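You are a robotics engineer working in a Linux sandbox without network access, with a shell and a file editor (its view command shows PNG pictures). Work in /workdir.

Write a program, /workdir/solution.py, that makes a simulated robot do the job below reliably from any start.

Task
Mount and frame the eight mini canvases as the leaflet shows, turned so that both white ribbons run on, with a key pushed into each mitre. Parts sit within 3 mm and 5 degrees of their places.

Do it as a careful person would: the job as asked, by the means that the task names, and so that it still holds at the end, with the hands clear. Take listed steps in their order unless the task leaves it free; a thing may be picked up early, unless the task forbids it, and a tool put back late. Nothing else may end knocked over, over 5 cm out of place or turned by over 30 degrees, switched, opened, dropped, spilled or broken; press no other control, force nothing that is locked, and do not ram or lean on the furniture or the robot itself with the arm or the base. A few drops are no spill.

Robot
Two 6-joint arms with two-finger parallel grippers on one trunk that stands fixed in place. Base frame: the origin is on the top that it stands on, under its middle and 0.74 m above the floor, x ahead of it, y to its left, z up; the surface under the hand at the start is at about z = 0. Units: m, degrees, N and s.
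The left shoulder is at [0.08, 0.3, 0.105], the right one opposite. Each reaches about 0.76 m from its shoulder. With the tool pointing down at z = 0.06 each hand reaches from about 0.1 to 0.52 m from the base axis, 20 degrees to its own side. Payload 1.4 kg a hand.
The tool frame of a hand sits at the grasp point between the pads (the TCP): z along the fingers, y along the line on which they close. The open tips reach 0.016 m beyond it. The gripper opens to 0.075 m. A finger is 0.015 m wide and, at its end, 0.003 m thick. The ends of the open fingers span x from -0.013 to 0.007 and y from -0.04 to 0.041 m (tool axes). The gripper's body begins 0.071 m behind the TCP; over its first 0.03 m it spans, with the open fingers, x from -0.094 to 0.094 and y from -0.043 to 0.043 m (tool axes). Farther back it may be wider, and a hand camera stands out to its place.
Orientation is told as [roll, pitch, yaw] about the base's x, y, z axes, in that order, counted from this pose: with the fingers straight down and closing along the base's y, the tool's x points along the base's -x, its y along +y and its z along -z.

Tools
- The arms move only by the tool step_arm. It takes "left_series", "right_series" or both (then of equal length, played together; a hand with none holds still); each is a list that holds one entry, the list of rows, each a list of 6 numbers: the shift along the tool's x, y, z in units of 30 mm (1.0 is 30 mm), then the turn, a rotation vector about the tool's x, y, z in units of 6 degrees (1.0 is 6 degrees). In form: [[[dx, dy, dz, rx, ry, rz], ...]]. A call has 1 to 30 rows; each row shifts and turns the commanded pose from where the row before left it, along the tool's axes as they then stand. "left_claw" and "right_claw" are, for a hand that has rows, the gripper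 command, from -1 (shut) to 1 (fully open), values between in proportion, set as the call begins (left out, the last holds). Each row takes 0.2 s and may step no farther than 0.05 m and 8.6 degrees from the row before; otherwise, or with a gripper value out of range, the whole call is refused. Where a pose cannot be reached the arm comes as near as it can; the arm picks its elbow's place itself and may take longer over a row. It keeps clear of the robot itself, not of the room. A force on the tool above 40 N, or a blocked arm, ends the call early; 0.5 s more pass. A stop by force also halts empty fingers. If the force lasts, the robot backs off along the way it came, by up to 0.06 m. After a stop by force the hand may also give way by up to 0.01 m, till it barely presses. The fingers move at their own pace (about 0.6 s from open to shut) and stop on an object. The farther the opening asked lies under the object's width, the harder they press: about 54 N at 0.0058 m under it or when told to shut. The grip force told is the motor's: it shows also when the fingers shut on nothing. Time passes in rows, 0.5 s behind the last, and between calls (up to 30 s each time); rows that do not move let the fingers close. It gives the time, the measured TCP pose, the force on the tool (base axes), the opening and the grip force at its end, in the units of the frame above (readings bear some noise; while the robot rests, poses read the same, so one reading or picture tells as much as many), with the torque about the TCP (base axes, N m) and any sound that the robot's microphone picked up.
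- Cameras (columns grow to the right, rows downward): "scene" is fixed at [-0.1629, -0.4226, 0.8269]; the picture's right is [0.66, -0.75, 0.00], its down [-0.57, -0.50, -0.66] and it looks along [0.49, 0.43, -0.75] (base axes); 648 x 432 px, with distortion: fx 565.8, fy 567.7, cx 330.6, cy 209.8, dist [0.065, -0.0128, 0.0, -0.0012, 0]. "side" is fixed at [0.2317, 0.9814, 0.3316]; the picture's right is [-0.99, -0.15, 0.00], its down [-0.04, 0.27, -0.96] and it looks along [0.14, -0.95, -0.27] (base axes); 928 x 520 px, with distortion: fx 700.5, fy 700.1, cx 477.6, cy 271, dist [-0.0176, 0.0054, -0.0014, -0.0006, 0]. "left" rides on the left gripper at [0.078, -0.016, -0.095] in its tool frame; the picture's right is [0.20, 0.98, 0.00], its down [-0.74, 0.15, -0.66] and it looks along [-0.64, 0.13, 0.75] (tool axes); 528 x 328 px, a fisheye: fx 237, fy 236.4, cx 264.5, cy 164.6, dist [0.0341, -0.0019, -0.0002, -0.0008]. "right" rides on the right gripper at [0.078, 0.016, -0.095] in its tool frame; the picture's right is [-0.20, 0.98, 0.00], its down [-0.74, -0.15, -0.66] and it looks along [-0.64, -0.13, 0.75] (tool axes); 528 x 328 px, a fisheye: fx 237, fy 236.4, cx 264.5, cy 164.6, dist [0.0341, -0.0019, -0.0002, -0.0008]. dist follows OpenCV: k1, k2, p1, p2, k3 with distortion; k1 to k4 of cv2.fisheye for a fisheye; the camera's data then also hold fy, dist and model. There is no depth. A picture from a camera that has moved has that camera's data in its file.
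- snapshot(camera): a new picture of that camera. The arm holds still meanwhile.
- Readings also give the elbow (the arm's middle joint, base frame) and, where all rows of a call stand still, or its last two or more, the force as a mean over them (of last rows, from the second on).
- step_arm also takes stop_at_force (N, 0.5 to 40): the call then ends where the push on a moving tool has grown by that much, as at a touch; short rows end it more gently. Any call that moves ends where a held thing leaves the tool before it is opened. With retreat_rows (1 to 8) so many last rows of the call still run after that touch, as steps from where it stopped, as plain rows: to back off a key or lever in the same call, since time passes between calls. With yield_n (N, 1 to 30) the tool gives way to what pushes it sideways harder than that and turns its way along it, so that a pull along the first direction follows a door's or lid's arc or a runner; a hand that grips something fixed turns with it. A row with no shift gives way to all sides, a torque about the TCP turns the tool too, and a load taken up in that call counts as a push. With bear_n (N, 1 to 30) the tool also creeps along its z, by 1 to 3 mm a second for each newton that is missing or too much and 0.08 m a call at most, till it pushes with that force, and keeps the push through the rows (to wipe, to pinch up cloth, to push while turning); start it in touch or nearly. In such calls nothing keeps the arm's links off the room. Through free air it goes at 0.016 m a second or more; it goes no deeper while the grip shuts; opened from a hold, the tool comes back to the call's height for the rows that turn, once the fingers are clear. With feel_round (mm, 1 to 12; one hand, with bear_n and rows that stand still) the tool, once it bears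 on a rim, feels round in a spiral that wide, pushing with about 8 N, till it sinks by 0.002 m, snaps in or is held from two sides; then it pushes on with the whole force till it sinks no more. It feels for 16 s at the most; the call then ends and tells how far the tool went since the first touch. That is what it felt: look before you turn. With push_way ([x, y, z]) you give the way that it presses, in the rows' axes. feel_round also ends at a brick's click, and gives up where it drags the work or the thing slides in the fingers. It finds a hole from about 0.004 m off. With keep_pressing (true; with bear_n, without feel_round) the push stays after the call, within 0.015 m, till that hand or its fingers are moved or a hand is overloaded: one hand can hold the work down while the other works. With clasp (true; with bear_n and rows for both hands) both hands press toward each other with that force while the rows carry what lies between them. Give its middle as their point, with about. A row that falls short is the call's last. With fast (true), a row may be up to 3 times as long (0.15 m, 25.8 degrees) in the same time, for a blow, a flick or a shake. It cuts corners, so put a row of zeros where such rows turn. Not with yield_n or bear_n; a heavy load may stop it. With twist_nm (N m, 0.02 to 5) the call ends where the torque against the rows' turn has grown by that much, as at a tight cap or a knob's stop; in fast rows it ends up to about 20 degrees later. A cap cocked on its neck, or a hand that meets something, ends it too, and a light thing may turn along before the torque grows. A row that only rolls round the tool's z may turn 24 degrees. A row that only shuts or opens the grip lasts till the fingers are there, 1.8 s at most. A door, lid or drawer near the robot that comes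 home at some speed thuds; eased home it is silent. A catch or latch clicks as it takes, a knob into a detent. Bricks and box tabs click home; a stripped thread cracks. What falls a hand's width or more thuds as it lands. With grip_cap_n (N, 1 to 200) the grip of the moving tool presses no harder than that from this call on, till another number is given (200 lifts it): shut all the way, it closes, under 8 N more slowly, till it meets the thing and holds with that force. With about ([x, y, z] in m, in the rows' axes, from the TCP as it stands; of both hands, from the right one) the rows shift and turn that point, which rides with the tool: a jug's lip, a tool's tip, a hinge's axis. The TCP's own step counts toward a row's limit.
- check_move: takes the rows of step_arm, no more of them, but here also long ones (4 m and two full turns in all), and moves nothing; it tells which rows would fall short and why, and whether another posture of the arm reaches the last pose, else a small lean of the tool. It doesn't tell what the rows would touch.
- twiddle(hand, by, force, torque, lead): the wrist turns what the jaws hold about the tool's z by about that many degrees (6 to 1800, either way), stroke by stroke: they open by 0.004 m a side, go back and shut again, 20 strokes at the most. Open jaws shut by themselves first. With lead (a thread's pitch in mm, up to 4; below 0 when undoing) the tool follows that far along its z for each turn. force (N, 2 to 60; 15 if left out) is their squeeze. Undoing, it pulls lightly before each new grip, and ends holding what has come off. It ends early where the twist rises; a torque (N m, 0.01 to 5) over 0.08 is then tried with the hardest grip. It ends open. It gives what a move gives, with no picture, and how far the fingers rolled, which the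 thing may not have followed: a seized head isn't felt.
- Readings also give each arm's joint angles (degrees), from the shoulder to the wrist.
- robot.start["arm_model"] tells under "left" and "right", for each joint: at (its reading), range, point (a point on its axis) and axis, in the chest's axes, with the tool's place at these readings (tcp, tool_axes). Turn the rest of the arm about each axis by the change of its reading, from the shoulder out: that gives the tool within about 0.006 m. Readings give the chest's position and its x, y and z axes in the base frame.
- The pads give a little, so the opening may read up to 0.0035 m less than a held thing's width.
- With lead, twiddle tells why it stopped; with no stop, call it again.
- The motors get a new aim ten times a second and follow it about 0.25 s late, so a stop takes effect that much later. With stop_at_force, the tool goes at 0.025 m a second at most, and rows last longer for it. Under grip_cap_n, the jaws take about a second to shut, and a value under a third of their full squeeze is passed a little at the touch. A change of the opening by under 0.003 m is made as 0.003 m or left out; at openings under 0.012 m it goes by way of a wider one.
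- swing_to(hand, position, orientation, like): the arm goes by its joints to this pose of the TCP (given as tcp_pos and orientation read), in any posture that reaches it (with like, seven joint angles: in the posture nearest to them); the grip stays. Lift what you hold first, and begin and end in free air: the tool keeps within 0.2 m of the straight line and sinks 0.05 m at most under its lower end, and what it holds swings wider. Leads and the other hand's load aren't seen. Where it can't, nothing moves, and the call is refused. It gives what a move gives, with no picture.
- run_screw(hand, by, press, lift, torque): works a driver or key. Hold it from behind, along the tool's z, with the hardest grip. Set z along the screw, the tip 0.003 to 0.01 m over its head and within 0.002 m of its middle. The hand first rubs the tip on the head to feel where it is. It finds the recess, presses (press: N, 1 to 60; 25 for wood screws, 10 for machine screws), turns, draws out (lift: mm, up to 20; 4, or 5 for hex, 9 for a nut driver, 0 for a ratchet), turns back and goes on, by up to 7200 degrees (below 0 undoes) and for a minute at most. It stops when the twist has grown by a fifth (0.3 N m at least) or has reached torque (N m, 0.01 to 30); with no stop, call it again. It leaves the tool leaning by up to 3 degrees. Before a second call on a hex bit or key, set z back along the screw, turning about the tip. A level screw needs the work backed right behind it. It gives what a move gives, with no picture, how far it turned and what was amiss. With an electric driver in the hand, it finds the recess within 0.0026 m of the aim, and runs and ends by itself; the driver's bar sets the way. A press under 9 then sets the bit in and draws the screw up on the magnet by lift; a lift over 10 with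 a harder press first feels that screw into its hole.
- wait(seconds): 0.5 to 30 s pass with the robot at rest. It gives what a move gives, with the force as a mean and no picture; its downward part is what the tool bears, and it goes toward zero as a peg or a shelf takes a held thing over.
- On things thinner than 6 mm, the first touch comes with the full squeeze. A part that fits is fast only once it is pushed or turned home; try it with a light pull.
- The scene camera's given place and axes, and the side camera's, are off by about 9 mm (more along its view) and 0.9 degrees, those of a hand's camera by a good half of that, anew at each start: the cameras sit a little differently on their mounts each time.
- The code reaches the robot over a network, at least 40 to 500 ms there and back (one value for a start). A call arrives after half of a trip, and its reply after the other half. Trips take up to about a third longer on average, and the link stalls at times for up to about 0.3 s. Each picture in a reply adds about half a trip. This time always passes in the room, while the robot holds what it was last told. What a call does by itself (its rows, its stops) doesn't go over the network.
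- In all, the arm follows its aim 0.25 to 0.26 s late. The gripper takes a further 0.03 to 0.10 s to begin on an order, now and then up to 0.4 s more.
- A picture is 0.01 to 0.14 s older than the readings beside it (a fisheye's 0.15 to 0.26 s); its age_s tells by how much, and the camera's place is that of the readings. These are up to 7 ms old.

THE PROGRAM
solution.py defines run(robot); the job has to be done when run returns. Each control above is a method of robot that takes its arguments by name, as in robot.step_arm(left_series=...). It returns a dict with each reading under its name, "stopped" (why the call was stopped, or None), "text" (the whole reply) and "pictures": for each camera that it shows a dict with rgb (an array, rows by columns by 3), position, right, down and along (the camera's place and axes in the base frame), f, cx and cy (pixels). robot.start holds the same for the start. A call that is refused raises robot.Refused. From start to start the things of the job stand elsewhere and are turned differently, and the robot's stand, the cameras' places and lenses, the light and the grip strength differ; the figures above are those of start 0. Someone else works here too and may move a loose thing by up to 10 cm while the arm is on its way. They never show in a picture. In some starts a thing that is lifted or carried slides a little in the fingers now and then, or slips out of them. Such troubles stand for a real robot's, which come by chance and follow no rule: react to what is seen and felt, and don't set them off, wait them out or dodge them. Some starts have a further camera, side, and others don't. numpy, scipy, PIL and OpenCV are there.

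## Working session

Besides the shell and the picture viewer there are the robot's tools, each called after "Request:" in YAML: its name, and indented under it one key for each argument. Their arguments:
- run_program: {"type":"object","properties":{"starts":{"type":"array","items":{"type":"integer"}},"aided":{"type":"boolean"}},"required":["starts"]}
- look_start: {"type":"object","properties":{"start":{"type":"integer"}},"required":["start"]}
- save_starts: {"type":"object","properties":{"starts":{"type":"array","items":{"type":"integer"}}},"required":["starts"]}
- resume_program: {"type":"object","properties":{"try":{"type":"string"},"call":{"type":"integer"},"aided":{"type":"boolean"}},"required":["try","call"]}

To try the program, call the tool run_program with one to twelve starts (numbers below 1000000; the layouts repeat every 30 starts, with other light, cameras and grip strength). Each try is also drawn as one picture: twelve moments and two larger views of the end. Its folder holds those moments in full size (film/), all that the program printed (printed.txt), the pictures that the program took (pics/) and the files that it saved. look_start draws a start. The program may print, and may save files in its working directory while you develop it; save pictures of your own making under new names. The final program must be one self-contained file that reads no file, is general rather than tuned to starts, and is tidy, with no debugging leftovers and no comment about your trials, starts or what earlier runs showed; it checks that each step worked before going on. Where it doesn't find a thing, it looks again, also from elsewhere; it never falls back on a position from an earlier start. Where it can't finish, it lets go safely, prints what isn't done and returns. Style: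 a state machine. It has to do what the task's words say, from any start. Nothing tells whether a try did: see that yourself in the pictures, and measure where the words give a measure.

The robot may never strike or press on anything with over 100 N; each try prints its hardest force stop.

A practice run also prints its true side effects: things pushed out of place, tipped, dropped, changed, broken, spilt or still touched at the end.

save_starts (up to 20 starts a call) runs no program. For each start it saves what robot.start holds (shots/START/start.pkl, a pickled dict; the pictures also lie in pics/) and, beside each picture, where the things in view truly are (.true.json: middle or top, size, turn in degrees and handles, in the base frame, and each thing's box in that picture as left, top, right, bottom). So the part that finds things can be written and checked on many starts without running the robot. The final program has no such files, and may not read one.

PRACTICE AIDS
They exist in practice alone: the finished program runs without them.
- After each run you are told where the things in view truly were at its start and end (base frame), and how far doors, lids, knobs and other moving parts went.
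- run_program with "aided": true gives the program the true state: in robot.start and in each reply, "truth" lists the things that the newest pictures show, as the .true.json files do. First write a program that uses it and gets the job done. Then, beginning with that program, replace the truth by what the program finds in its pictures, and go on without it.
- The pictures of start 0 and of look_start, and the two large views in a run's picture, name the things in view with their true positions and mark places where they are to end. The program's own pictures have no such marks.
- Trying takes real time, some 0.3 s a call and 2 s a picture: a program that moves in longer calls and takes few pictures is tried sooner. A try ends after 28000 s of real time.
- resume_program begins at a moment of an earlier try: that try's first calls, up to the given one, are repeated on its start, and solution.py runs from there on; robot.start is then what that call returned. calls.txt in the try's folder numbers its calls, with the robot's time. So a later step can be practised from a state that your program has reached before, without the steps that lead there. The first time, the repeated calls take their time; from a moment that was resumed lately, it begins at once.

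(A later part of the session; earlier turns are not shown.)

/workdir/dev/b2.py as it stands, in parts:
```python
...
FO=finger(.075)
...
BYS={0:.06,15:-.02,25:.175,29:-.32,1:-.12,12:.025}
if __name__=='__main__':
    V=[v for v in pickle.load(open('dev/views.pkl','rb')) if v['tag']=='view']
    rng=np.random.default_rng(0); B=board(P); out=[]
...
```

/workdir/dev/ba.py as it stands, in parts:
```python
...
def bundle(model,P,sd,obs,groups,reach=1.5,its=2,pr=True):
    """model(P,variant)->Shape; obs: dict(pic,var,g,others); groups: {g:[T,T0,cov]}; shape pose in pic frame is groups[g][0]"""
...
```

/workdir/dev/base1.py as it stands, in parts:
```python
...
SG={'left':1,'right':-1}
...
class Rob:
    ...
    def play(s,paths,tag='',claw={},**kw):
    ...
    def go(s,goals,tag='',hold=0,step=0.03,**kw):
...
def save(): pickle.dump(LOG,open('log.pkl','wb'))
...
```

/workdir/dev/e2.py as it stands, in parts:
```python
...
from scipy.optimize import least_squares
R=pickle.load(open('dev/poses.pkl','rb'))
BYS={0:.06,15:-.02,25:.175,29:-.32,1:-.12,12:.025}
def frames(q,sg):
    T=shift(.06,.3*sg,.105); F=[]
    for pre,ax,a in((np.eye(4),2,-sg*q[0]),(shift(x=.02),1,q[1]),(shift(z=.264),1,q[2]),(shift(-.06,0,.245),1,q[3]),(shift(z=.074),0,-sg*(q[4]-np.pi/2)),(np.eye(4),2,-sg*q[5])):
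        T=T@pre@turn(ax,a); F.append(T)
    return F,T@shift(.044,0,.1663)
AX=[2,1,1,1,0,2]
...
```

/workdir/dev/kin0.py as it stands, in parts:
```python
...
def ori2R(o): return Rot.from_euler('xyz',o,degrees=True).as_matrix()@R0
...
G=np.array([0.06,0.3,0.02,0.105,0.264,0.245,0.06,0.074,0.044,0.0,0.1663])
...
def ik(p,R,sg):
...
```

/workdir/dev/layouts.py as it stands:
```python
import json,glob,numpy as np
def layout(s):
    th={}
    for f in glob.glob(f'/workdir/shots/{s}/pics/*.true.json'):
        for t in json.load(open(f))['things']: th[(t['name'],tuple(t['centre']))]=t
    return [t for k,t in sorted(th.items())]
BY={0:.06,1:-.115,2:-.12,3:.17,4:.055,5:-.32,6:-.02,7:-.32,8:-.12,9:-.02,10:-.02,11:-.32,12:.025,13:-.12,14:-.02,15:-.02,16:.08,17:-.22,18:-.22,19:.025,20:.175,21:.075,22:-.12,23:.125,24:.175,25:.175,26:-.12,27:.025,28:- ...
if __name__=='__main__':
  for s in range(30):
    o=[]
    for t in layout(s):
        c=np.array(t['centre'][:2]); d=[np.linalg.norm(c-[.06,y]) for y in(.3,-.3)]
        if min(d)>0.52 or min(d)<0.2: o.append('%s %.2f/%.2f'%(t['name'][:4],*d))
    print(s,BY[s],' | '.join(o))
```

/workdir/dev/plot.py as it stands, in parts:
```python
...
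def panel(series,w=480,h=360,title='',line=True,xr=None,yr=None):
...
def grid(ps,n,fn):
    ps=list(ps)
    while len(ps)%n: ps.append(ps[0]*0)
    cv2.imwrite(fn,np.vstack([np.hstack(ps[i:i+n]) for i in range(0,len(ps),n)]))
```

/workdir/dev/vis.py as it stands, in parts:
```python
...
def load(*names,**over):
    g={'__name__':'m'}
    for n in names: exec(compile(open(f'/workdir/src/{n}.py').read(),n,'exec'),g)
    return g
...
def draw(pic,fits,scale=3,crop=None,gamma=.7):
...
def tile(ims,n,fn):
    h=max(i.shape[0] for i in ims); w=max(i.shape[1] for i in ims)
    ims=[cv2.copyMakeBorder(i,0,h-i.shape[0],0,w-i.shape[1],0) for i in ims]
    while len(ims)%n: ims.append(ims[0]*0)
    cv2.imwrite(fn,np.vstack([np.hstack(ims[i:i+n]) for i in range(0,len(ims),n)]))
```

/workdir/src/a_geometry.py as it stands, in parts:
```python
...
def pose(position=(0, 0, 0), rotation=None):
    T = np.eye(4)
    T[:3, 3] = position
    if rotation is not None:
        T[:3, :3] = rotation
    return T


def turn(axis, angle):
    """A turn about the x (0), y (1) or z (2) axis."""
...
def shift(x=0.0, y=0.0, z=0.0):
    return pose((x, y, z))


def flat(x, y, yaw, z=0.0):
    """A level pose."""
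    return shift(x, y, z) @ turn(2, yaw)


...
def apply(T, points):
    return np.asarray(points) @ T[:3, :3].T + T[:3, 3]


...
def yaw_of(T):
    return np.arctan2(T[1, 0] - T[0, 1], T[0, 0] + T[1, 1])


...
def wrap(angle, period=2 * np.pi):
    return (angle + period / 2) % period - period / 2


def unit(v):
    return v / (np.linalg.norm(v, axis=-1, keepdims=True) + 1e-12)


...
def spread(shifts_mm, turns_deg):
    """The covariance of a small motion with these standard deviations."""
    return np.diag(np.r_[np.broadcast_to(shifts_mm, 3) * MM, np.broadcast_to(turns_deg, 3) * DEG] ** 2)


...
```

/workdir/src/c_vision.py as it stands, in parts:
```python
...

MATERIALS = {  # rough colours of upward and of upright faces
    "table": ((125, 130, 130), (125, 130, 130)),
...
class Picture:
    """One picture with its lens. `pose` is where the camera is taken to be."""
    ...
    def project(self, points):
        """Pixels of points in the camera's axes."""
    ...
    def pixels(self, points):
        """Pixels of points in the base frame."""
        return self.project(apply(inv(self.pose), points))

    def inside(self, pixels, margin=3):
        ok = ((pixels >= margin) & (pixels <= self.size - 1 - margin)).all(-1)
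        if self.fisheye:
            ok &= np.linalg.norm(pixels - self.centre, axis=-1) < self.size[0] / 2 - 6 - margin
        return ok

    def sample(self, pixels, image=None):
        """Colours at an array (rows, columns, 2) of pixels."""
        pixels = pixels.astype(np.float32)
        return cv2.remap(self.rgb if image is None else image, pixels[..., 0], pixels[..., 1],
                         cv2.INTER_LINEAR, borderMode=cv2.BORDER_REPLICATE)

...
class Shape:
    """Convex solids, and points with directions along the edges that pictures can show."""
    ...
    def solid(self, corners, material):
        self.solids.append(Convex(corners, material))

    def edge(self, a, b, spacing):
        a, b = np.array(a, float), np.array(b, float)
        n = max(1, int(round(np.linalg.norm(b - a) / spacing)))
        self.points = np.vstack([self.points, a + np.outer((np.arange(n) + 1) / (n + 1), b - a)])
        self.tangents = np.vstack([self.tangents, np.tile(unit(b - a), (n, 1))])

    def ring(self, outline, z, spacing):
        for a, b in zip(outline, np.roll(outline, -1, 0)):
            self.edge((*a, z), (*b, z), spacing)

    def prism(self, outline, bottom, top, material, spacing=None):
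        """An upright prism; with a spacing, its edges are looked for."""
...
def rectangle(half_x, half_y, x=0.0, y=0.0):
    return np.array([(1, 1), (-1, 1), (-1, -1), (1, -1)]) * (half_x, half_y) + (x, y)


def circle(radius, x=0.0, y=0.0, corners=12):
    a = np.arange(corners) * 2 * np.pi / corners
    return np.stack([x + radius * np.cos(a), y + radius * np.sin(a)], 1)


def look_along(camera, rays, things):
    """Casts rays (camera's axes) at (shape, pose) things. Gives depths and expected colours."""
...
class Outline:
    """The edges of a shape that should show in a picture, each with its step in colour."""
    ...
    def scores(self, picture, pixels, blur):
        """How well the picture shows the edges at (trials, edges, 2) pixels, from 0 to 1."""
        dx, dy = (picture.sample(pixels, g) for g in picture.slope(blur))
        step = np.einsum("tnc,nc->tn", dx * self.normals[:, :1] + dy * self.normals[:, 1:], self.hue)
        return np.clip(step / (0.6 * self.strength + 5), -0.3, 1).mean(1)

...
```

```bash
cd /workdir && cat > dev/p1.py <<'E'
from b2 import *
from layouts import layout
V=[v for v in pickle.load(open('dev/views.pkl','rb')) if v['tag']=='view']; R=pickle.load(open('dev/poses.pkl','rb'))
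def pics():
    for v,r in zip(V,R):
        pic=Picture(v['d']); pic.pose=flat(.32,BYS[v['s']],0)@r['cam']; yield v['s'],pic,pic.pose@inv(r['mount'])
def rect(pic,T,hx,hy,z,res):
    X,Y=np.meshgrid(np.arange(-hx,hx,res)+res/2,-np.arange(-hy,hy,res)-res/2)
    return pic.sample(pic.pixels(apply(T,np.stack([X,Y,X*0+z],-1))))
def vis(pic,tool,T,pts):
    c=apply(inv(pic.pose)@T,pts)
    return pic.inside(pic.project(c),6).all() and np.isinf(look_along(pic.pose,unit(c),[(FO,tool)])[0]).all()
if __name__=='__main__':
    best={}
    for s,pic,tl in pics():
        for t in layout(s):
            T=flat(*t['centre'][:2],t['yaw']*DEG); n=t['name'].split()[0]
            if n in('long','short'): C=[(n,T@shift(x=e*(t['size'][0]/2-.03))@turn(2,0),e) for e in(1,-1)]; z=.02
            else: C=[(n,T,0)]; z=t['size'][2]
            for n,T,e in C:
                if not vis(pic,tl,T,np.c_[rectangle(.028,.022),[z]*4]): continue
                d=pic.pose[:3,3]-apply(T,(0,0,z)); sc=d[2]/np.linalg.norm(d)**2.5
                best.setdefault(n,[]).append((sc,s,rect(pic,T,.04,.04,z,.00032)))
    ims=[]
    for n in('long','short','bow-tie','purple','blue','teal','green','pink','red','orange','yellow'):
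        L=sorted(best[n],key=lambda a:-a[0]); seen=set(); o=[]
        for sc,s,im in L:
            if (s in seen and len(n)<7 and n not in('long','short')) or len(o)>=(8 if n in('long','short','bow-tie') else 4): continue
            seen.add(s); im=np.ascontiguousarray((255*(im/255)**.75).astype(np.uint8)[...,::-1]); cv2.putText(im,'%s %d'%(n,s),(2,12),0,.45,(0,0,0)); o.append(im)
        ims+=o+[o[0]*0]*((-len(o))%4)
    tile(ims,8,'v/a.png')
E
python dev/p1.py
```

```text
(no output)
```

View /workdir/v/a.png

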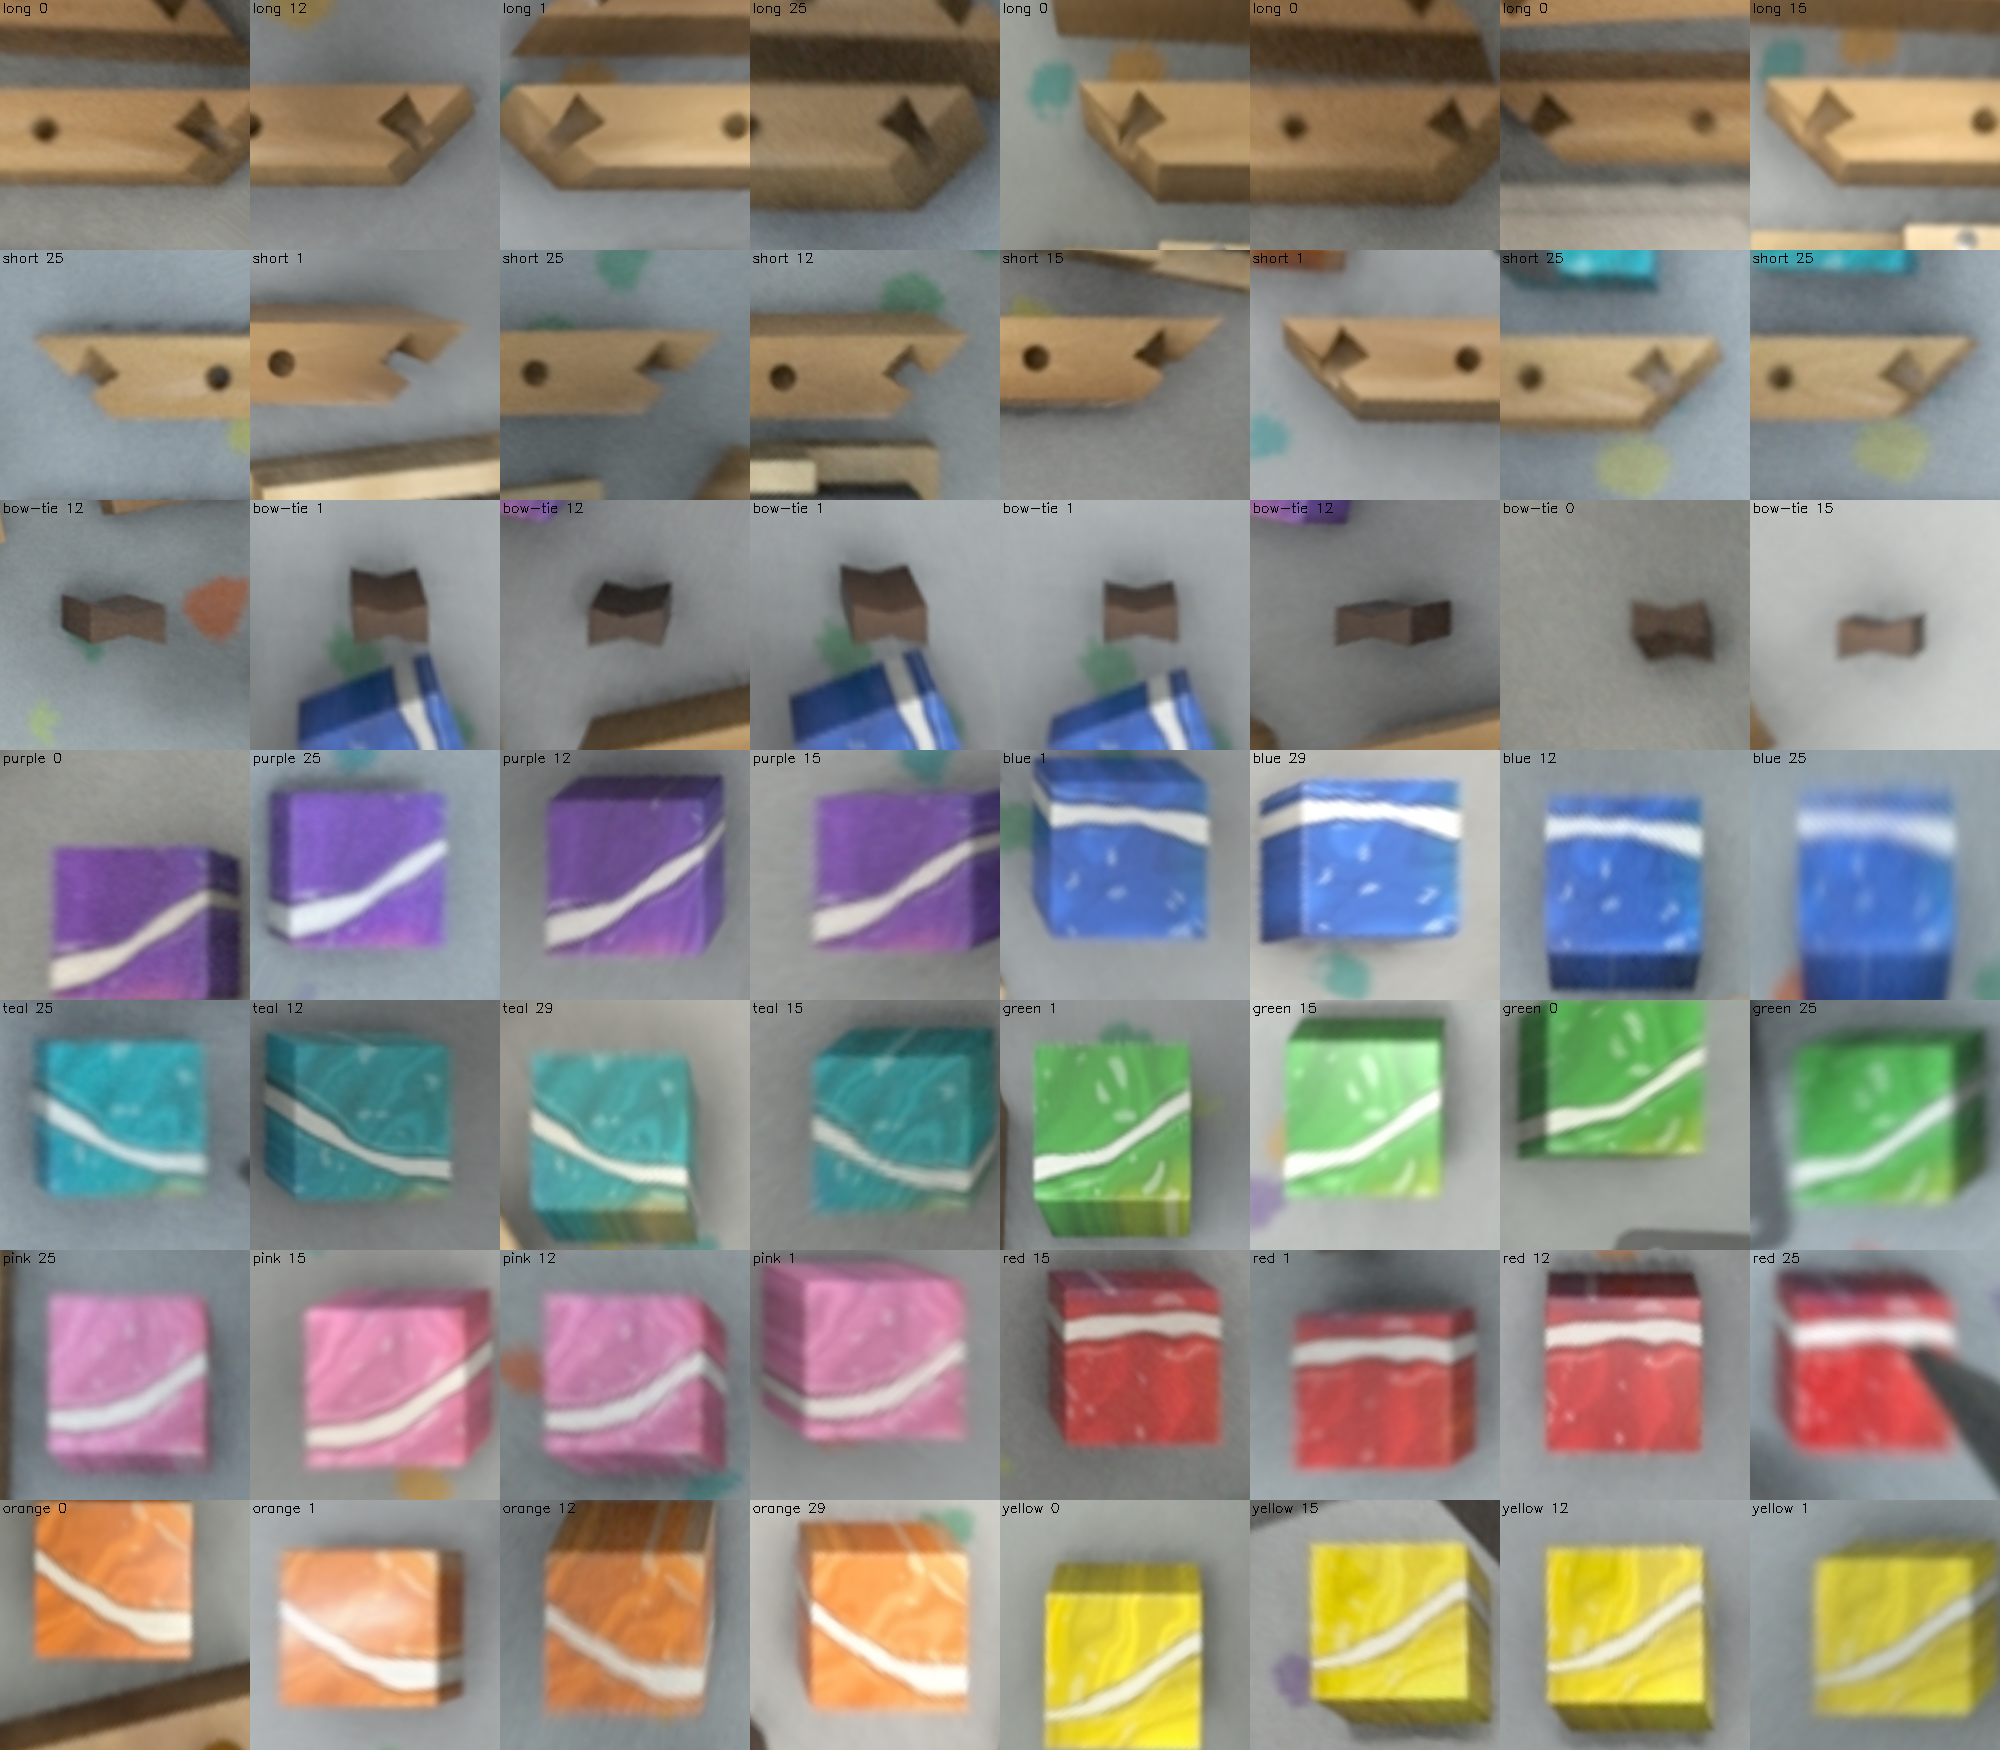

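```bash
cd /workdir && cat > dev/p2.py <<'E'
from p1 import *
COL=dict(purple=(105,50,160),blue=(35,85,195),teal=(20,135,145),green=(60,150,55),pink=(215,105,160),red=(185,35,35),orange=(225,115,35),yellow=(215,195,20))
for n,c in COL.items(): G['MATERIALS'][n]=(c,tuple(.55*np.array(c)))
def part(P,n):
    p={k:v*MM for k,v in P.items()}; s=Shape()
    if n in('long','short'):
        L,H=(p['Ll'],p['Hl']) if n=='long' else (p['Ls'],p['Hs']); w=p['w']; h=p['h']
        t=np.array([1,1])/2**.5; m=np.array([-1,1])/2**.5; c=np.array([L-w,0])+p['sc']*t
        E=np.array([(L-2*w,-w),c-p['sn']*t,c-p['se']*t+p['sd']*m,c+p['se']*t+p['sd']*m,c+p['sn']*t,(L,w)])
        M=E*(-1,1)
        out=np.vstack([E,M[::-1]])
        s.ring(out,0,8*MM); s.ring(out,h,3*MM)
        for e in out: s.edge((*e,0),(*e,h),5*MM)
        s.prism([E[0],E[2],E[3],(E[3][0],w),(M[3][0],w),M[3],M[2],M[0]],0,h,'bar')
        for X in(E,M):
            s.prism([X[0],X[1],X[2]],0,h,'bar'); s.prism([X[3],X[4],X[5],(X[3][0],w)],0,h,'bar')
        for x in(H,-H):
            s.prism(circle(p['hr'],x,p['hy']),h-1e-4,h+1e-5,'hole'); s.ring(circle(p['hr'],x,p['hy']),h,5*MM)
    elif n=='bow-tie':
        a,b,c=p['ka'],p['kb'],p['kc']; out=np.array([(a,b),(0,c),(-a,b),(-a,-b),(0,-c),(a,-b)])
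        low=out*(p['ka2']/a,p['kb2']/b)
        s.ring(low,0,3*MM); s.ring(out,p['kh'],3*MM)
        for e,l in zip(out,low): s.edge((*l,0),(*e,p['kh']),3*MM)
        for I in([0,1,4,5],[1,2,3,4]): s.solid([(*out[i],p['kh']) for i in I]+[(*low[i],0) for i in I],'key')
    else: s.prism(rectangle(p['cw'],p['cw']),0,p['ch'],n,4*MM)
    return s
Q=dict(Ll=160,Ls=95,Hl=90,Hs=35,w=13,h=20,sc=-2,sn=4.5,se=7.5,sd=13,hr=4,hy=0,ka=12,kb=6.5,kc=3.5,kh=18,ka2=12,kb2=6.5,cw=25,ch=16)
if __name__=='__main__':
    obs=[]; groups={}; rng=np.random.default_rng(0); SH={}
    A=list(pics())
    for s0 in BYS:
        lay=layout(s0)
        for i,t in enumerate(lay):
            n=t['name'].split()[0]; T=flat(*t['centre'][:2],t['yaw']*DEG); sh=SH.setdefault(n,part(Q,n)); c=[]
            for s,pic,tl in A:
                if s!=s0: continue
                d=np.linalg.norm(pic.pose[:3,3]-T[:3,3])
                if d<.27 and vis(pic,tl,T,np.c_[rectangle(.025,.02),[.01]*4]): c.append((d,pic,tl))
            c.sort(key=lambda a:a[0]); c=c[:8]
            if len(c)<2: continue
            D=np.c_[rng.normal(size=(1500,2))*.008,np.zeros(1500)]; S=0
            for d,pic,tl in c[:3]:
                ol=Outline(pic,sh,T,[(FO,tl)])
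                if len(ol.points)>5: S=S+ol.scores(pic,pic.pixels(apply(T,ol.points+D[:,None])),2)
                pic.slopes={}
            groups[s0,i]=[T@shift(*D[np.argmax(S)]),T,spread((20,20,.05),(.05,.05,2))]
            for d,pic,tl in c: obs.append(dict(pic=pic,var=n,g=(s0,i),others=[(FO,tl)]))
    for r in(4,2.5): bundle(part,Q,{},obs,groups,r,2)
    for r in(2.5,2,1.5): bundle(part,Q,{k:2 for k in Q},obs,groups,r,2)
    for s0 in BYS:
        d=np.array([np.r_[(T[:2,3]-T0[:2,3])*1e3,wrap(yaw_of(T)-yaw_of(T0))/DEG] for g,(T,T0,_) in groups.items() if g[0]==s0]); print(s0,np.median(d,0),d.std(0))
    ims=[]
    for n in('long','short','bow-tie','pink'):
        for o in sorted([o for o in obs if o['var']==n and 'fit' in o],key=lambda o:np.linalg.norm(o['pic'].pose[:3,3]-groups[o['g']][0][:3,3]))[:4]:
            ol=o['fit'].outline; c=ol.pixels[np.argmax(abs(ol.points[:,0]))] if n in('long','short') else ol.pixels.mean(0); c=np.clip(c,40,(488,288)).astype(int)
            ims.append(draw(o['pic'],[o['fit']],6,(c[0]-40,c[1]-35,c[0]+40,c[1]+35)))
    tile(ims,4,'v/a.png')
E
time python dev/p2.py
```

```text
reach 4 n 6238 inl 0.812 rms 0.433
reach 4 n 6249 inl 0.904 rms 0.337
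reach 2.5 n 6251 inl 0.909 rms 0.332
reach 2.5 n 6251 inl 0.908 rms 0.332
reach 2.5 n 6251 inl 0.909 rms 0.332
reach 2.5 n 6344 inl 0.936 rms 0.296
Ll=159.75(0.15) Ls=94.77(0.06) Hl=89.82(0.12) Hs=34.95(0.04) w=12.95(0.01) h=20.60(0.03) sc=-3.83(0.07) sn=3.76(0.09) se=7.57(0.18) sd=14.57(0.42) hr=4.13(0.02) hy=-0.01(0.04) ka=11.86(0.10) kb=6.55(0.13) kc=3.20(0.15) kh=18.10(0.19) ka2=11.68(0.12) kb2=5.77(0.17) cw=24.78(0.04) ch=15.50(0.11)
reach 2 n 6370 inl 0.934 rms 0.291
reach 2 n 6360 inl 0.934 rms 0.291
Ll=159.74(0.15) Ls=94.75(0.06) Hl=89.80(0.12) Hs=34.95(0.04) w=12.95(0.01) h=20.63(0.03) sc=-3.88(0.07) sn=3.74(0.09) se=7.51(0.18) sd=14.67(0.47) hr=4.14(0.02) hy=-0.01(0.04) ka=11.85(0.10) kb=6.54(0.14) kc=3.21(0.15) kh=18.10(0.20) ka2=11.69(0.12) kb2=5.74(0.18) cw=24.77(0.04) ch=15.49(0.12)
reach 1.5 n 6356 inl 0.934 rms 0.291
reach 1.5 n 5635 inl 0.941 rms 0.290
Ll=159.69(0.15) Ls=94.76(0.06) Hl=89.78(0.12) Hs=34.95(0.04) w=12.96(0.01) h=20.67(0.03) sc=-3.87(0.07) sn=3.74(0.09) se=7.51(0.18) sd=14.58(0.43) hr=4.14(0.03) hy=-0.01(0.04) ka=11.85(0.11) kb=6.54(0.14) kc=3.22(0.16) kh=18.10(0.20) ka2=11.71(0.12) kb2=5.71(0.18) cw=24.78(0.04) ch=15.50(0.12)
0 [  0.17 -14.51  -0.24] [0.37 0.51 0.28]
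15 [ 0.52  5.39 -0.02] [0.38 0.27 0.42]
25 [0.05 1.01 0.08] [0. 0. 0.]
29 nan nan
1 [ 0.78  4.68 -0.51] [0.43 0.18 0.31]
12 [0.26 0.59 0.29] [0.28 0.63 0.36]
numpy/_core/fromnumeric.py:3860: RuntimeWarning: Mean of empty slice.
  return _methods._mean(a, axis=axis, dtype=dtype,
numpy/_core/_methods.py:144: RuntimeWarning: invalid value encountered in scalar divide
  ret = ret.dtype.type(ret / rcount)
numpy/_core/_methods.py:222: RuntimeWarning: Degrees of freedom <= 0 for slice
  ret = _var(a, axis=axis, dtype=dtype, out=out, ddof=ddof,
numpy/_core/_methods.py:180: RuntimeWarning: invalid value encountered in divide
  arrmean = um.true_divide(arrmean, div, out=arrmean,
numpy/_core/_methods.py:214: RuntimeWarning: invalid value encountered in scalar divide
  ret = ret.dtype.type(ret / rcount)

real	0m4.357s
user	0m3.989s
sys	0m0.617s
```

View /workdir/v/a.png

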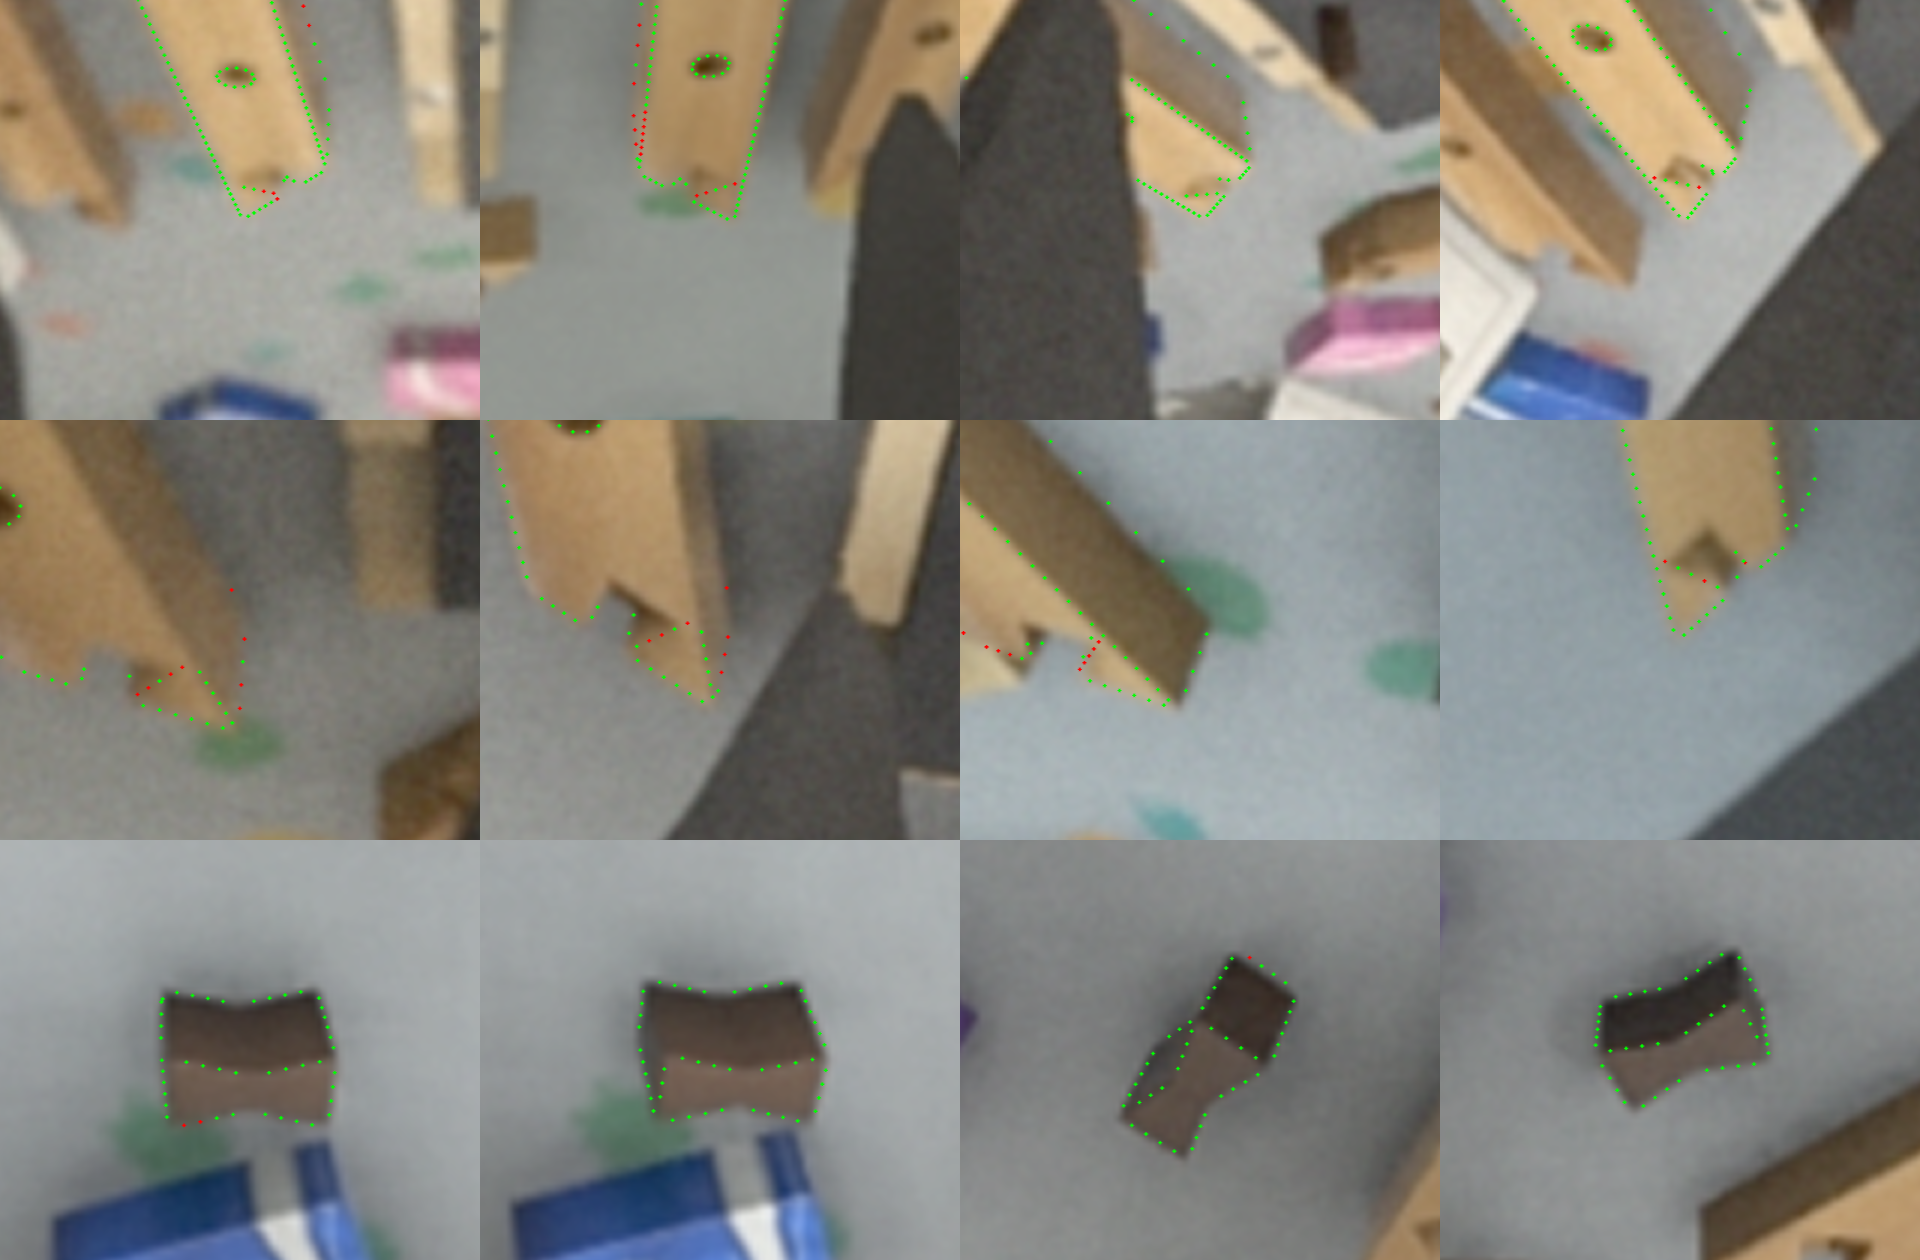

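```bash
cd /workdir
cat > dev/e4.py <<'E'
from e2 import *
import plot
def jac(q,sg):
    F,T=frames(q,sg); S=np.array([-sg,1,1,1,-sg,-sg])
    A=np.array([S[j]*F[j][:3,AX[j]] for j in range(6)])
    return np.c_[np.cross(A,T[:3,3]-np.array([f[:3,3] for f in F])),A].T
if __name__=='__main__':
  S=[]
  for s in BYS:
    for k,sg in(('left',1),('right',-1)):
        X=[r for r in R if r['s']==s and r['k']==k]
        if not X: continue
        q=np.array([ik(r['tool'][:3,3],r['tool'][:3,:3],sg) for r in X]); e=np.array([r['u'] for r in X])-q
        t=np.array([jac(a,sg).T@np.r_[r['F'],r['M']] for a,r in zip(q,X)]); S.append((e,t)); o=''
        for j in range(6):
            c=np.polyfit(e[:,j],t[:,j],1); o+=' | %.1f %+.2f ±%.2f'%(c[0],c[1],(t[:,j]-np.polyval(c,e[:,j])).std())
        print(s,k,o)
  plot.grid([plot.panel([(e[:,j]/DEG,t[:,j]) for e,t in S[:8]],600,400,'J%d torque vs u-q'%(j+1),line=False) for j in range(6)],3,'v/a.png')
E
python dev/e4.py
```

```text
0 left  | -16.1 +0.03 ±0.14 | 19.7 +0.18 ±0.23 | -58.2 +0.16 ±0.36 | 26.8 +0.16 ±0.54 | 0.1 +0.01 ±0.12 | -4.8 +0.01 ±0.11
0 right  | -15.1 +0.02 ±0.19 | 19.6 +0.08 ±0.36 | -51.7 -0.21 ±0.45 | 14.5 +0.23 ±0.94 | -1.8 +0.01 ±0.08 | -2.4 +0.00 ±0.13
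15 left  | -18.2 +0.01 ±0.16 | 14.6 +0.18 ±0.34 | -63.6 +0.24 ±0.44 | 25.7 +0.32 ±0.75 | 1.0 -0.00 ±0.07 | -2.9 +0.00 ±0.10
15 right  | -16.7 -0.02 ±0.14 | 15.0 +0.18 ±0.34 | -59.6 -0.13 ±0.33 | 12.7 +0.07 ±0.82 | -0.2 -0.01 ±0.09 | -3.1 -0.00 ±0.09
25 left  | -15.0 +0.06 ±0.14 | 13.9 +0.14 ±0.29 | -44.3 -0.13 ±0.49 | 16.2 +0.13 ±0.59 | -2.0 +0.00 ±0.10 | -3.6 -0.01 ±0.10
25 right  | -21.5 -0.02 ±0.18 | 23.8 +0.37 ±0.33 | -58.1 +0.22 ±0.86 | 11.1 +0.29 ±1.02 | -2.0 +0.00 ±0.08 | -5.8 +0.01 ±0.11
29 right  | -19.0 -0.02 ±0.11 | 7.1 +0.12 ±0.36 | -46.7 -0.02 ±0.40 | 6.7 +0.12 ±0.57 | 1.6 -0.02 ±0.12 | -3.2 -0.01 ±0.09
1 left  | -14.8 -0.00 ±0.15 | 23.1 +0.13 ±0.22 | -65.2 -0.04 ±0.53 | -18.2 +0.10 ±0.97 | -0.2 -0.03 ±0.08 | -4.1 -0.00 ±0.11
1 right  | -18.5 +0.02 ±0.14 | 16.2 +0.11 ±0.15 | -51.5 +0.02 ±0.38 | 21.0 +0.20 ±0.57 | 2.4 +0.01 ±0.06 | -3.6 +0.01 ±0.08
12 left  | -17.4 +0.04 ±0.16 | 18.7 +0.20 ±0.22 | -61.7 -0.43 ±0.34 | 15.5 +0.23 ±0.82 | -0.2 +0.00 ±0.06 | -4.4 +0.02 ±0.11
12 right  | -22.5 +0.01 ±0.13 | 17.7 +0.17 ±0.40 | -53.5 -0.38 ±0.35 | 18.8 +0.17 ±0.65 | 0.3 -0.00 ±0.09 | -3.3 +0.02 ±0.09
```

View /workdir/v/a.png

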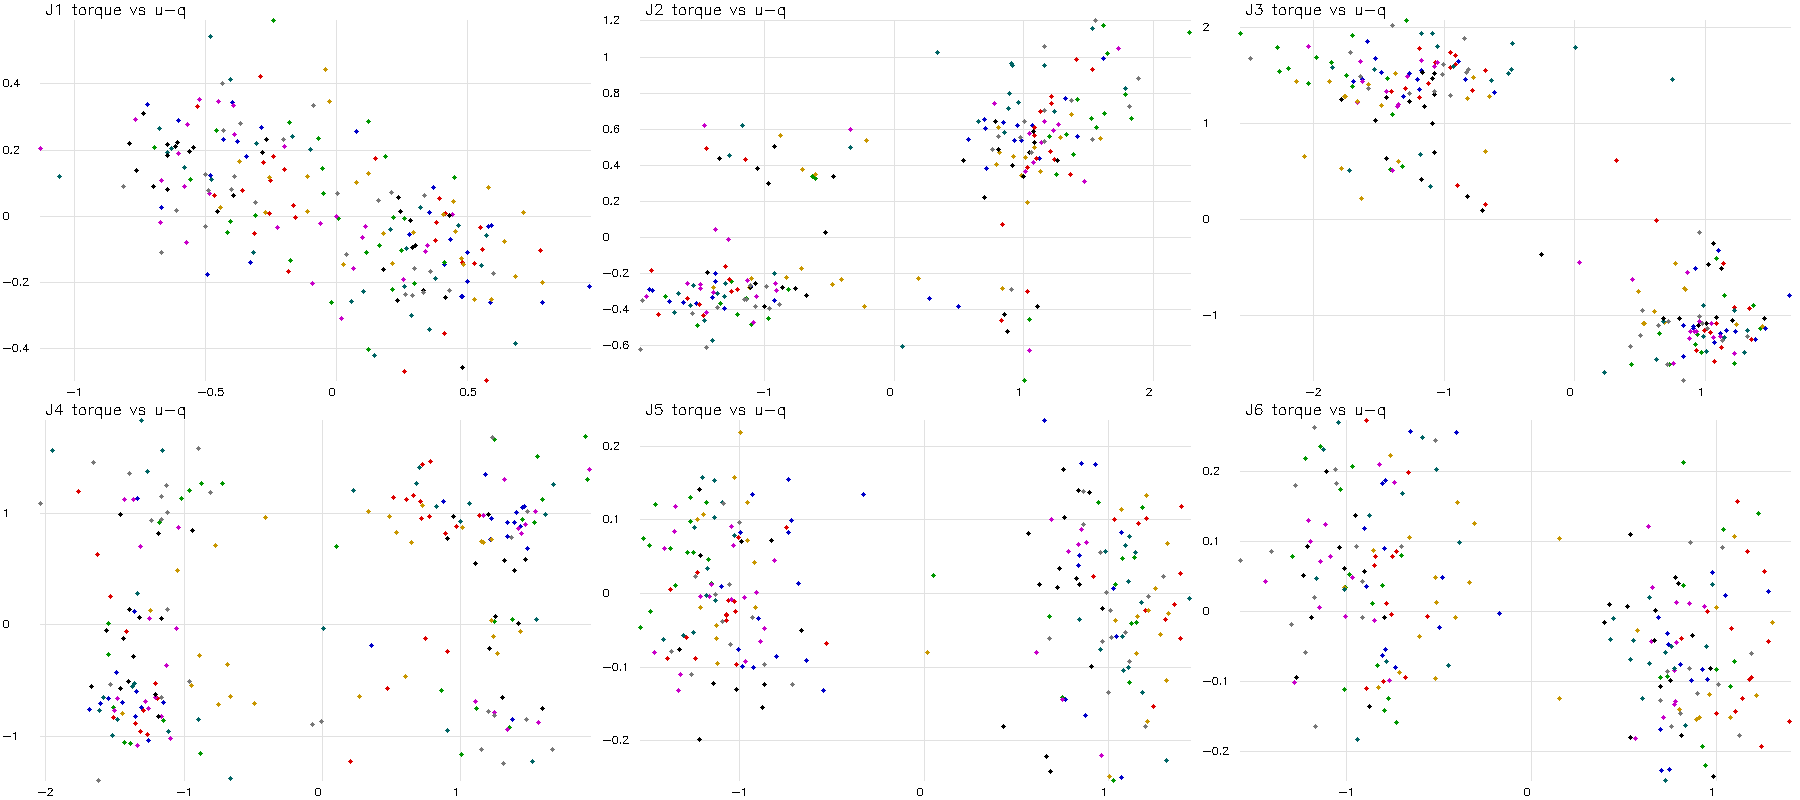

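```bash
cd /workdir && cat > dev/e5.py <<'E'
from e4 import *
X=R
sgs=[1 if r['k']=='left' else -1 for r in X]
q=np.array([ik(r['tool'][:3,3],r['tool'][:3,:3],sg) for r,sg in zip(X,sgs)]); e=np.array([r['u'] for r in X])-q
J=np.array([jac(a,sg) for a,sg in zip(q,sgs)]); F=np.array([r['F'] for r in X]); M=np.array([r['M'] for r in X])
for nm,A,Y in (('F pinv v',np.array([np.linalg.pinv(j[:3].T) for j in J]),F),('F full',np.array([np.linalg.inv(j.T)[:3] for j in J]),F),('M full',np.array([np.linalg.inv(j.T)[3:] for j in J]),M),('M pinv',np.array([np.linalg.pinv(j[3:].T) for j in J]),M)):
  for en,ee in(('lin',e),('sign',np.sign(e))):
    D=(A*ee[:,None]).reshape(-1,6); c=np.linalg.lstsq(D,Y.ravel(),rcond=None)[0]; print(nm,en,c,(Y.ravel()-D@c).std(),Y.std())
E
python dev/e5.py
```

```text
F pinv v lin [-21.49 -12.99 -86.45  -0.75   3.33  -4.61] 1.1592985850618038 2.4012142902616254
F pinv v sign [-0.17 -0.28 -1.93 -0.    0.02 -0.32] 1.074135911017628 2.4012142902616254
F full lin [-14.49 -24.02 -13.47  -2.58  -4.08  -0.78] 0.8404012090964014 2.4012142902616254
F full sign [-0.12 -0.5  -0.36 -0.07 -0.07 -0.03] 0.5934305685870749 2.4012142902616254
M full lin [ 0.92 -0.43  0.42 -2.07 -2.13 -1.89] 0.028819723463808556 0.05677006389975982
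M full sign [-0.   -0.    0.   -0.04 -0.04 -0.03] 0.028664143858859865 0.05677006389975982
M pinv lin [-0.83 -0.76 -1.27 -8.7  -3.09 -4.78] 0.024520455995984795 0.05677006389975982
M pinv sign [ 0.   -0.   -0.   -0.19 -0.06 -0.07] 0.02499264279219613 0.05677006389975982
```

```bash
cd /workdir && cat dev/kin0.py dev/base1.py > solution.py && cat >> solution.py <<'E'
def run(robot):
    try:
        B=Rob(robot); rng=np.random.default_rng(1); D=np.pi/180
        base={k:Q(k,[.40,.26*SG[k],.085],[0,-8,0]) for k in SG}
        B.go(base,hold=1)
        band=np.array([.4,1.3,1.2,1.3,1.05,.9])*D
        for name,d,back,n in (('a',[1,1,1,1,1,1],2.0,1),('b',[-1,-1,-1,-1,-1,-1],2.0,1),('c',[1,-1,1,-1,1,1],1.0,1),('d',[1,1,1,1,1,1],2.0,4),('e',[-1,1,-1,1,-1,-1],1.0,3)):
            d=np.array(d)
            for i in range(9):
                t=rng.uniform(-.4,.4,6)*D*(i>1)
                P={}
                for k in SG:
                    g=base[k]+t; a=g-d*(back*D+band); b=g+d*band
                    P[k]=[a,a,a,g-d*(back*D-band)]+[g+d*(band-back*D*(1-(j+1)/n)) for j in range(n)]+[b]
                B.play(P,name)
        for s in(1,-1,1):
            for amp in(.8,1.0,1.15,1.3,1.45,1.6,1.75,1.9,2.1,2.3):
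                q={k:ik(np.array(B.last[k+'_tcp_pos']),ori2R(B.last[k+'_orientation']),SG[k]) for k in SG}
                B.play({k:[q[k],q[k]+s*band*amp,q[k]] for k in SG},'p1 %d %.2f'%(s,amp))
        for s in(-1,1):
            for amp in(.8,.9,1.0,1.1,1.2,1.3,1.4,1.5,1.6):
                q={k:ik(np.array(B.last[k+'_tcp_pos']),ori2R(B.last[k+'_orientation']),SG[k]) for k in SG}
                B.play({k:[q[k],q[k]+s*band*amp,q[k]+s*band*amp,q[k]] for k in SG},'p2 %d %.2f'%(s,amp))
        B.go(base,hold=1)
    finally:
        save()
E
python - <<'E'
import sys; sys.path.insert(0,'/workdir/dev')
from layouts import *
for s in (5,7,11,13,2,8):
    print(s,BY[s],[(t['name'][:5],t['centre'][:2]) for t in layout(s) if min(np.hypot(t['centre'][0]-.4,abs(t['centre'][1])-.26),9)<.08])
E
```

```text
5 -0.32 []
7 -0.32 []
11 -0.32 []
13 -0.12 []
2 -0.12 []
8 -0.12 [('bow-t', [0.46, 0.224])]
```

Request:
run_program:
  starts: [0,12]

```text
start 0: the program crashed; ended at 2 s after 2 calls; force stops 0; side effects: none; picture: runs/007_start0/film.png
truly, at the start (base frame, m): long frame bar middle [0.466, 0.063, 0.01], turned -87.0 degrees; long frame bar middle [0.517, 0.075, 0.01], turned 90.0 degrees; short frame bar middle [0.299, 0.274, 0.01], turned 179.0 degrees; short frame bar middle [0.347, -0.147, 0.01], turned 11.0 degrees; bow-tie key middle [0.135, 0.239, 0.009], turned 74.0 degrees; bow-tie key middle [0.315, -0.219, 0.009], turned 162.0 degrees; bow-tie key middle [0.341, 0.359, 0.009], turned -68.0 degrees; bow-tie key middle [0.389, -0.239, 0.009], turned -100.0 degrees; purple mini canvas middle [0.103, -0.103, 0.008], turned -1.0 degrees; blue mini canvas middle [0.509, 0.438, 0.008], turned 137.0 degrees; teal mini canvas middle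 [0.501, -0.318, 0.008], turned 8.0 degrees; green mini canvas middle [0.106, 0.154, 0.008], turned -177.0 degrees; pink mini canvas middle [0.418, 0.377, 0.008], turned 86.0 degrees; red mini canvas middle [0.14, -0.215, 0.008], turned -164.0 degrees; orange mini canvas middle [0.262, 0.376, 0.008], turned 166.0 degrees; yellow mini canvas middle [0.153, 0.035, 0.008], turned 5.0 degrees
truly, at the end (base frame, m): long frame bar middle [0.466, 0.063, 0.01], turned -87.0 degrees; long frame bar middle [0.517, 0.075, 0.01], turned 90.0 degrees; short frame bar middle [0.299, 0.274, 0.01], turned 179.0 degrees; short frame bar middle [0.347, -0.147, 0.01], turned 11.0 degrees; bow-tie key middle [0.135, 0.239, 0.009], turned 74.0 degrees; bow-tie key middle [0.315, -0.219, 0.009], turned 162.0 degrees; bow-tie key middle [0.341, 0.359, 0.009], turned -68.0 degrees; bow-tie key middle [0.389, -0.239, 0.009], turned -100.0 degrees; purple mini canvas middle [0.103, -0.103, 0.008], turned -1.0 degrees; blue mini canvas middle [0.509, 0.438, 0.008], turned 137.0 degrees; teal mini canvas middle [0.501, -0.318, 0.008], turned 8.0 degrees; green mini canvas middle [0.106, 0.154, 0.008], turned -177.0 degrees; pink mini canvas middle [0.418, 0.377, 0.008], turned 86.0 degrees; red mini canvas middle [0.14, -0.215, 0.008], turned -164.0 degrees; orange mini canvas middle [0.262, 0.376, 0.008], turned 166.0 degrees; yellow mini canvas middle [0.153, 0.035, 0.008], turned 5.0 degrees
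Traceback (most recent call last):
  File "solution.py", line 128, in run
    B.play(P,name)
    ~~~~~~^^^^^^^^
  File "solution.py", line 87, in play
    r=s.robot.step_arm(**a,**kw)
Refused: row 1 steps farther than a row can; nothing moved

start 12: the program crashed; ended at 2 s after 2 calls; force stops 0; side effects: none; picture: runs/007_start12/film.png
truly, at the start (base frame, m): long frame bar middle [0.466, -0.074, 0.01], turned -87.0 degrees; long frame bar middle [0.517, 0.025, 0.01], turned 90.0 degrees; short frame bar middle [0.331, 0.228, 0.01], turned 0.0 degrees; short frame bar middle [0.332, -0.19, 0.01], turned -179.0 degrees; bow-tie key middle [0.367, 0.341, 0.009], turned -12.0 degrees; bow-tie key middle [0.302, -0.288, 0.009], turned 117.0 degrees; bow-tie key middle [0.432, 0.297, 0.009], turned -46.0 degrees; bow-tie key middle [0.403, -0.238, 0.009], turned 169.0 degrees; purple mini canvas middle [0.435, -0.307, 0.008], turned 157.0 degrees; blue mini canvas middle [0.239, 0.291, 0.008], turned -13.0 degrees; teal mini canvas middle [0.569, -0.304, 0.008], turned 17.0 degrees; green mini canvas middle [0.132, 0.192, 0.008], turned -136.0 degrees; pink mini canvas middle [0.511, 0.304, 0.008], turned -170.0 degrees; red mini canvas middle [0.137, -0.097, 0.008], turned -116.0 degrees; orange mini canvas middle [0.485, 0.403, 0.008], turned 110.0 degrees; yellow mini canvas middle [0.165, -0.178, 0.008], turned 100.0 degrees
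truly, at the end (base frame, m): long frame bar middle [0.466, -0.074, 0.01], turned -87.0 degrees; long frame bar middle [0.517, 0.025, 0.01], turned 90.0 degrees; short frame bar middle [0.331, 0.228, 0.01], turned 0.0 degrees; short frame bar middle [0.332, -0.19, 0.01], turned -179.0 degrees; bow-tie key middle [0.367, 0.341, 0.009], turned -12.0 degrees; bow-tie key middle [0.302, -0.288, 0.009], turned 117.0 degrees; bow-tie key middle [0.432, 0.297, 0.009], turned -46.0 degrees; bow-tie key middle [0.403, -0.238, 0.009], turned 169.0 degrees; purple mini canvas middle [0.435, -0.307, 0.008], turned 157.0 degrees; blue mini canvas middle [0.239, 0.291, 0.008], turned -13.0 degrees; teal mini canvas middle [0.569, -0.304, 0.008], turned 17.0 degrees; green mini canvas middle [0.132, 0.192, 0.008], turned -136.0 degrees; pink mini canvas middle [0.511, 0.304, 0.008], turned -170.0 degrees; red mini canvas middle [0.137, -0.097, 0.008], turned -116.0 degrees; orange mini canvas middle [0.485, 0.403, 0.008], turned 110.0 degrees; yellow mini canvas middle [0.165, -0.178, 0.008], turned 100.0 degrees
Traceback (most recent call last):
  File "solution.py", line 128, in run
    B.play(P,name)
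    ~~~~~~^^^^^^^^
  File "solution.py", line 87, in play
    r=s.robot.step_arm(**a,**kw)
Refused: row 1 steps farther than a row can; nothing moved
```

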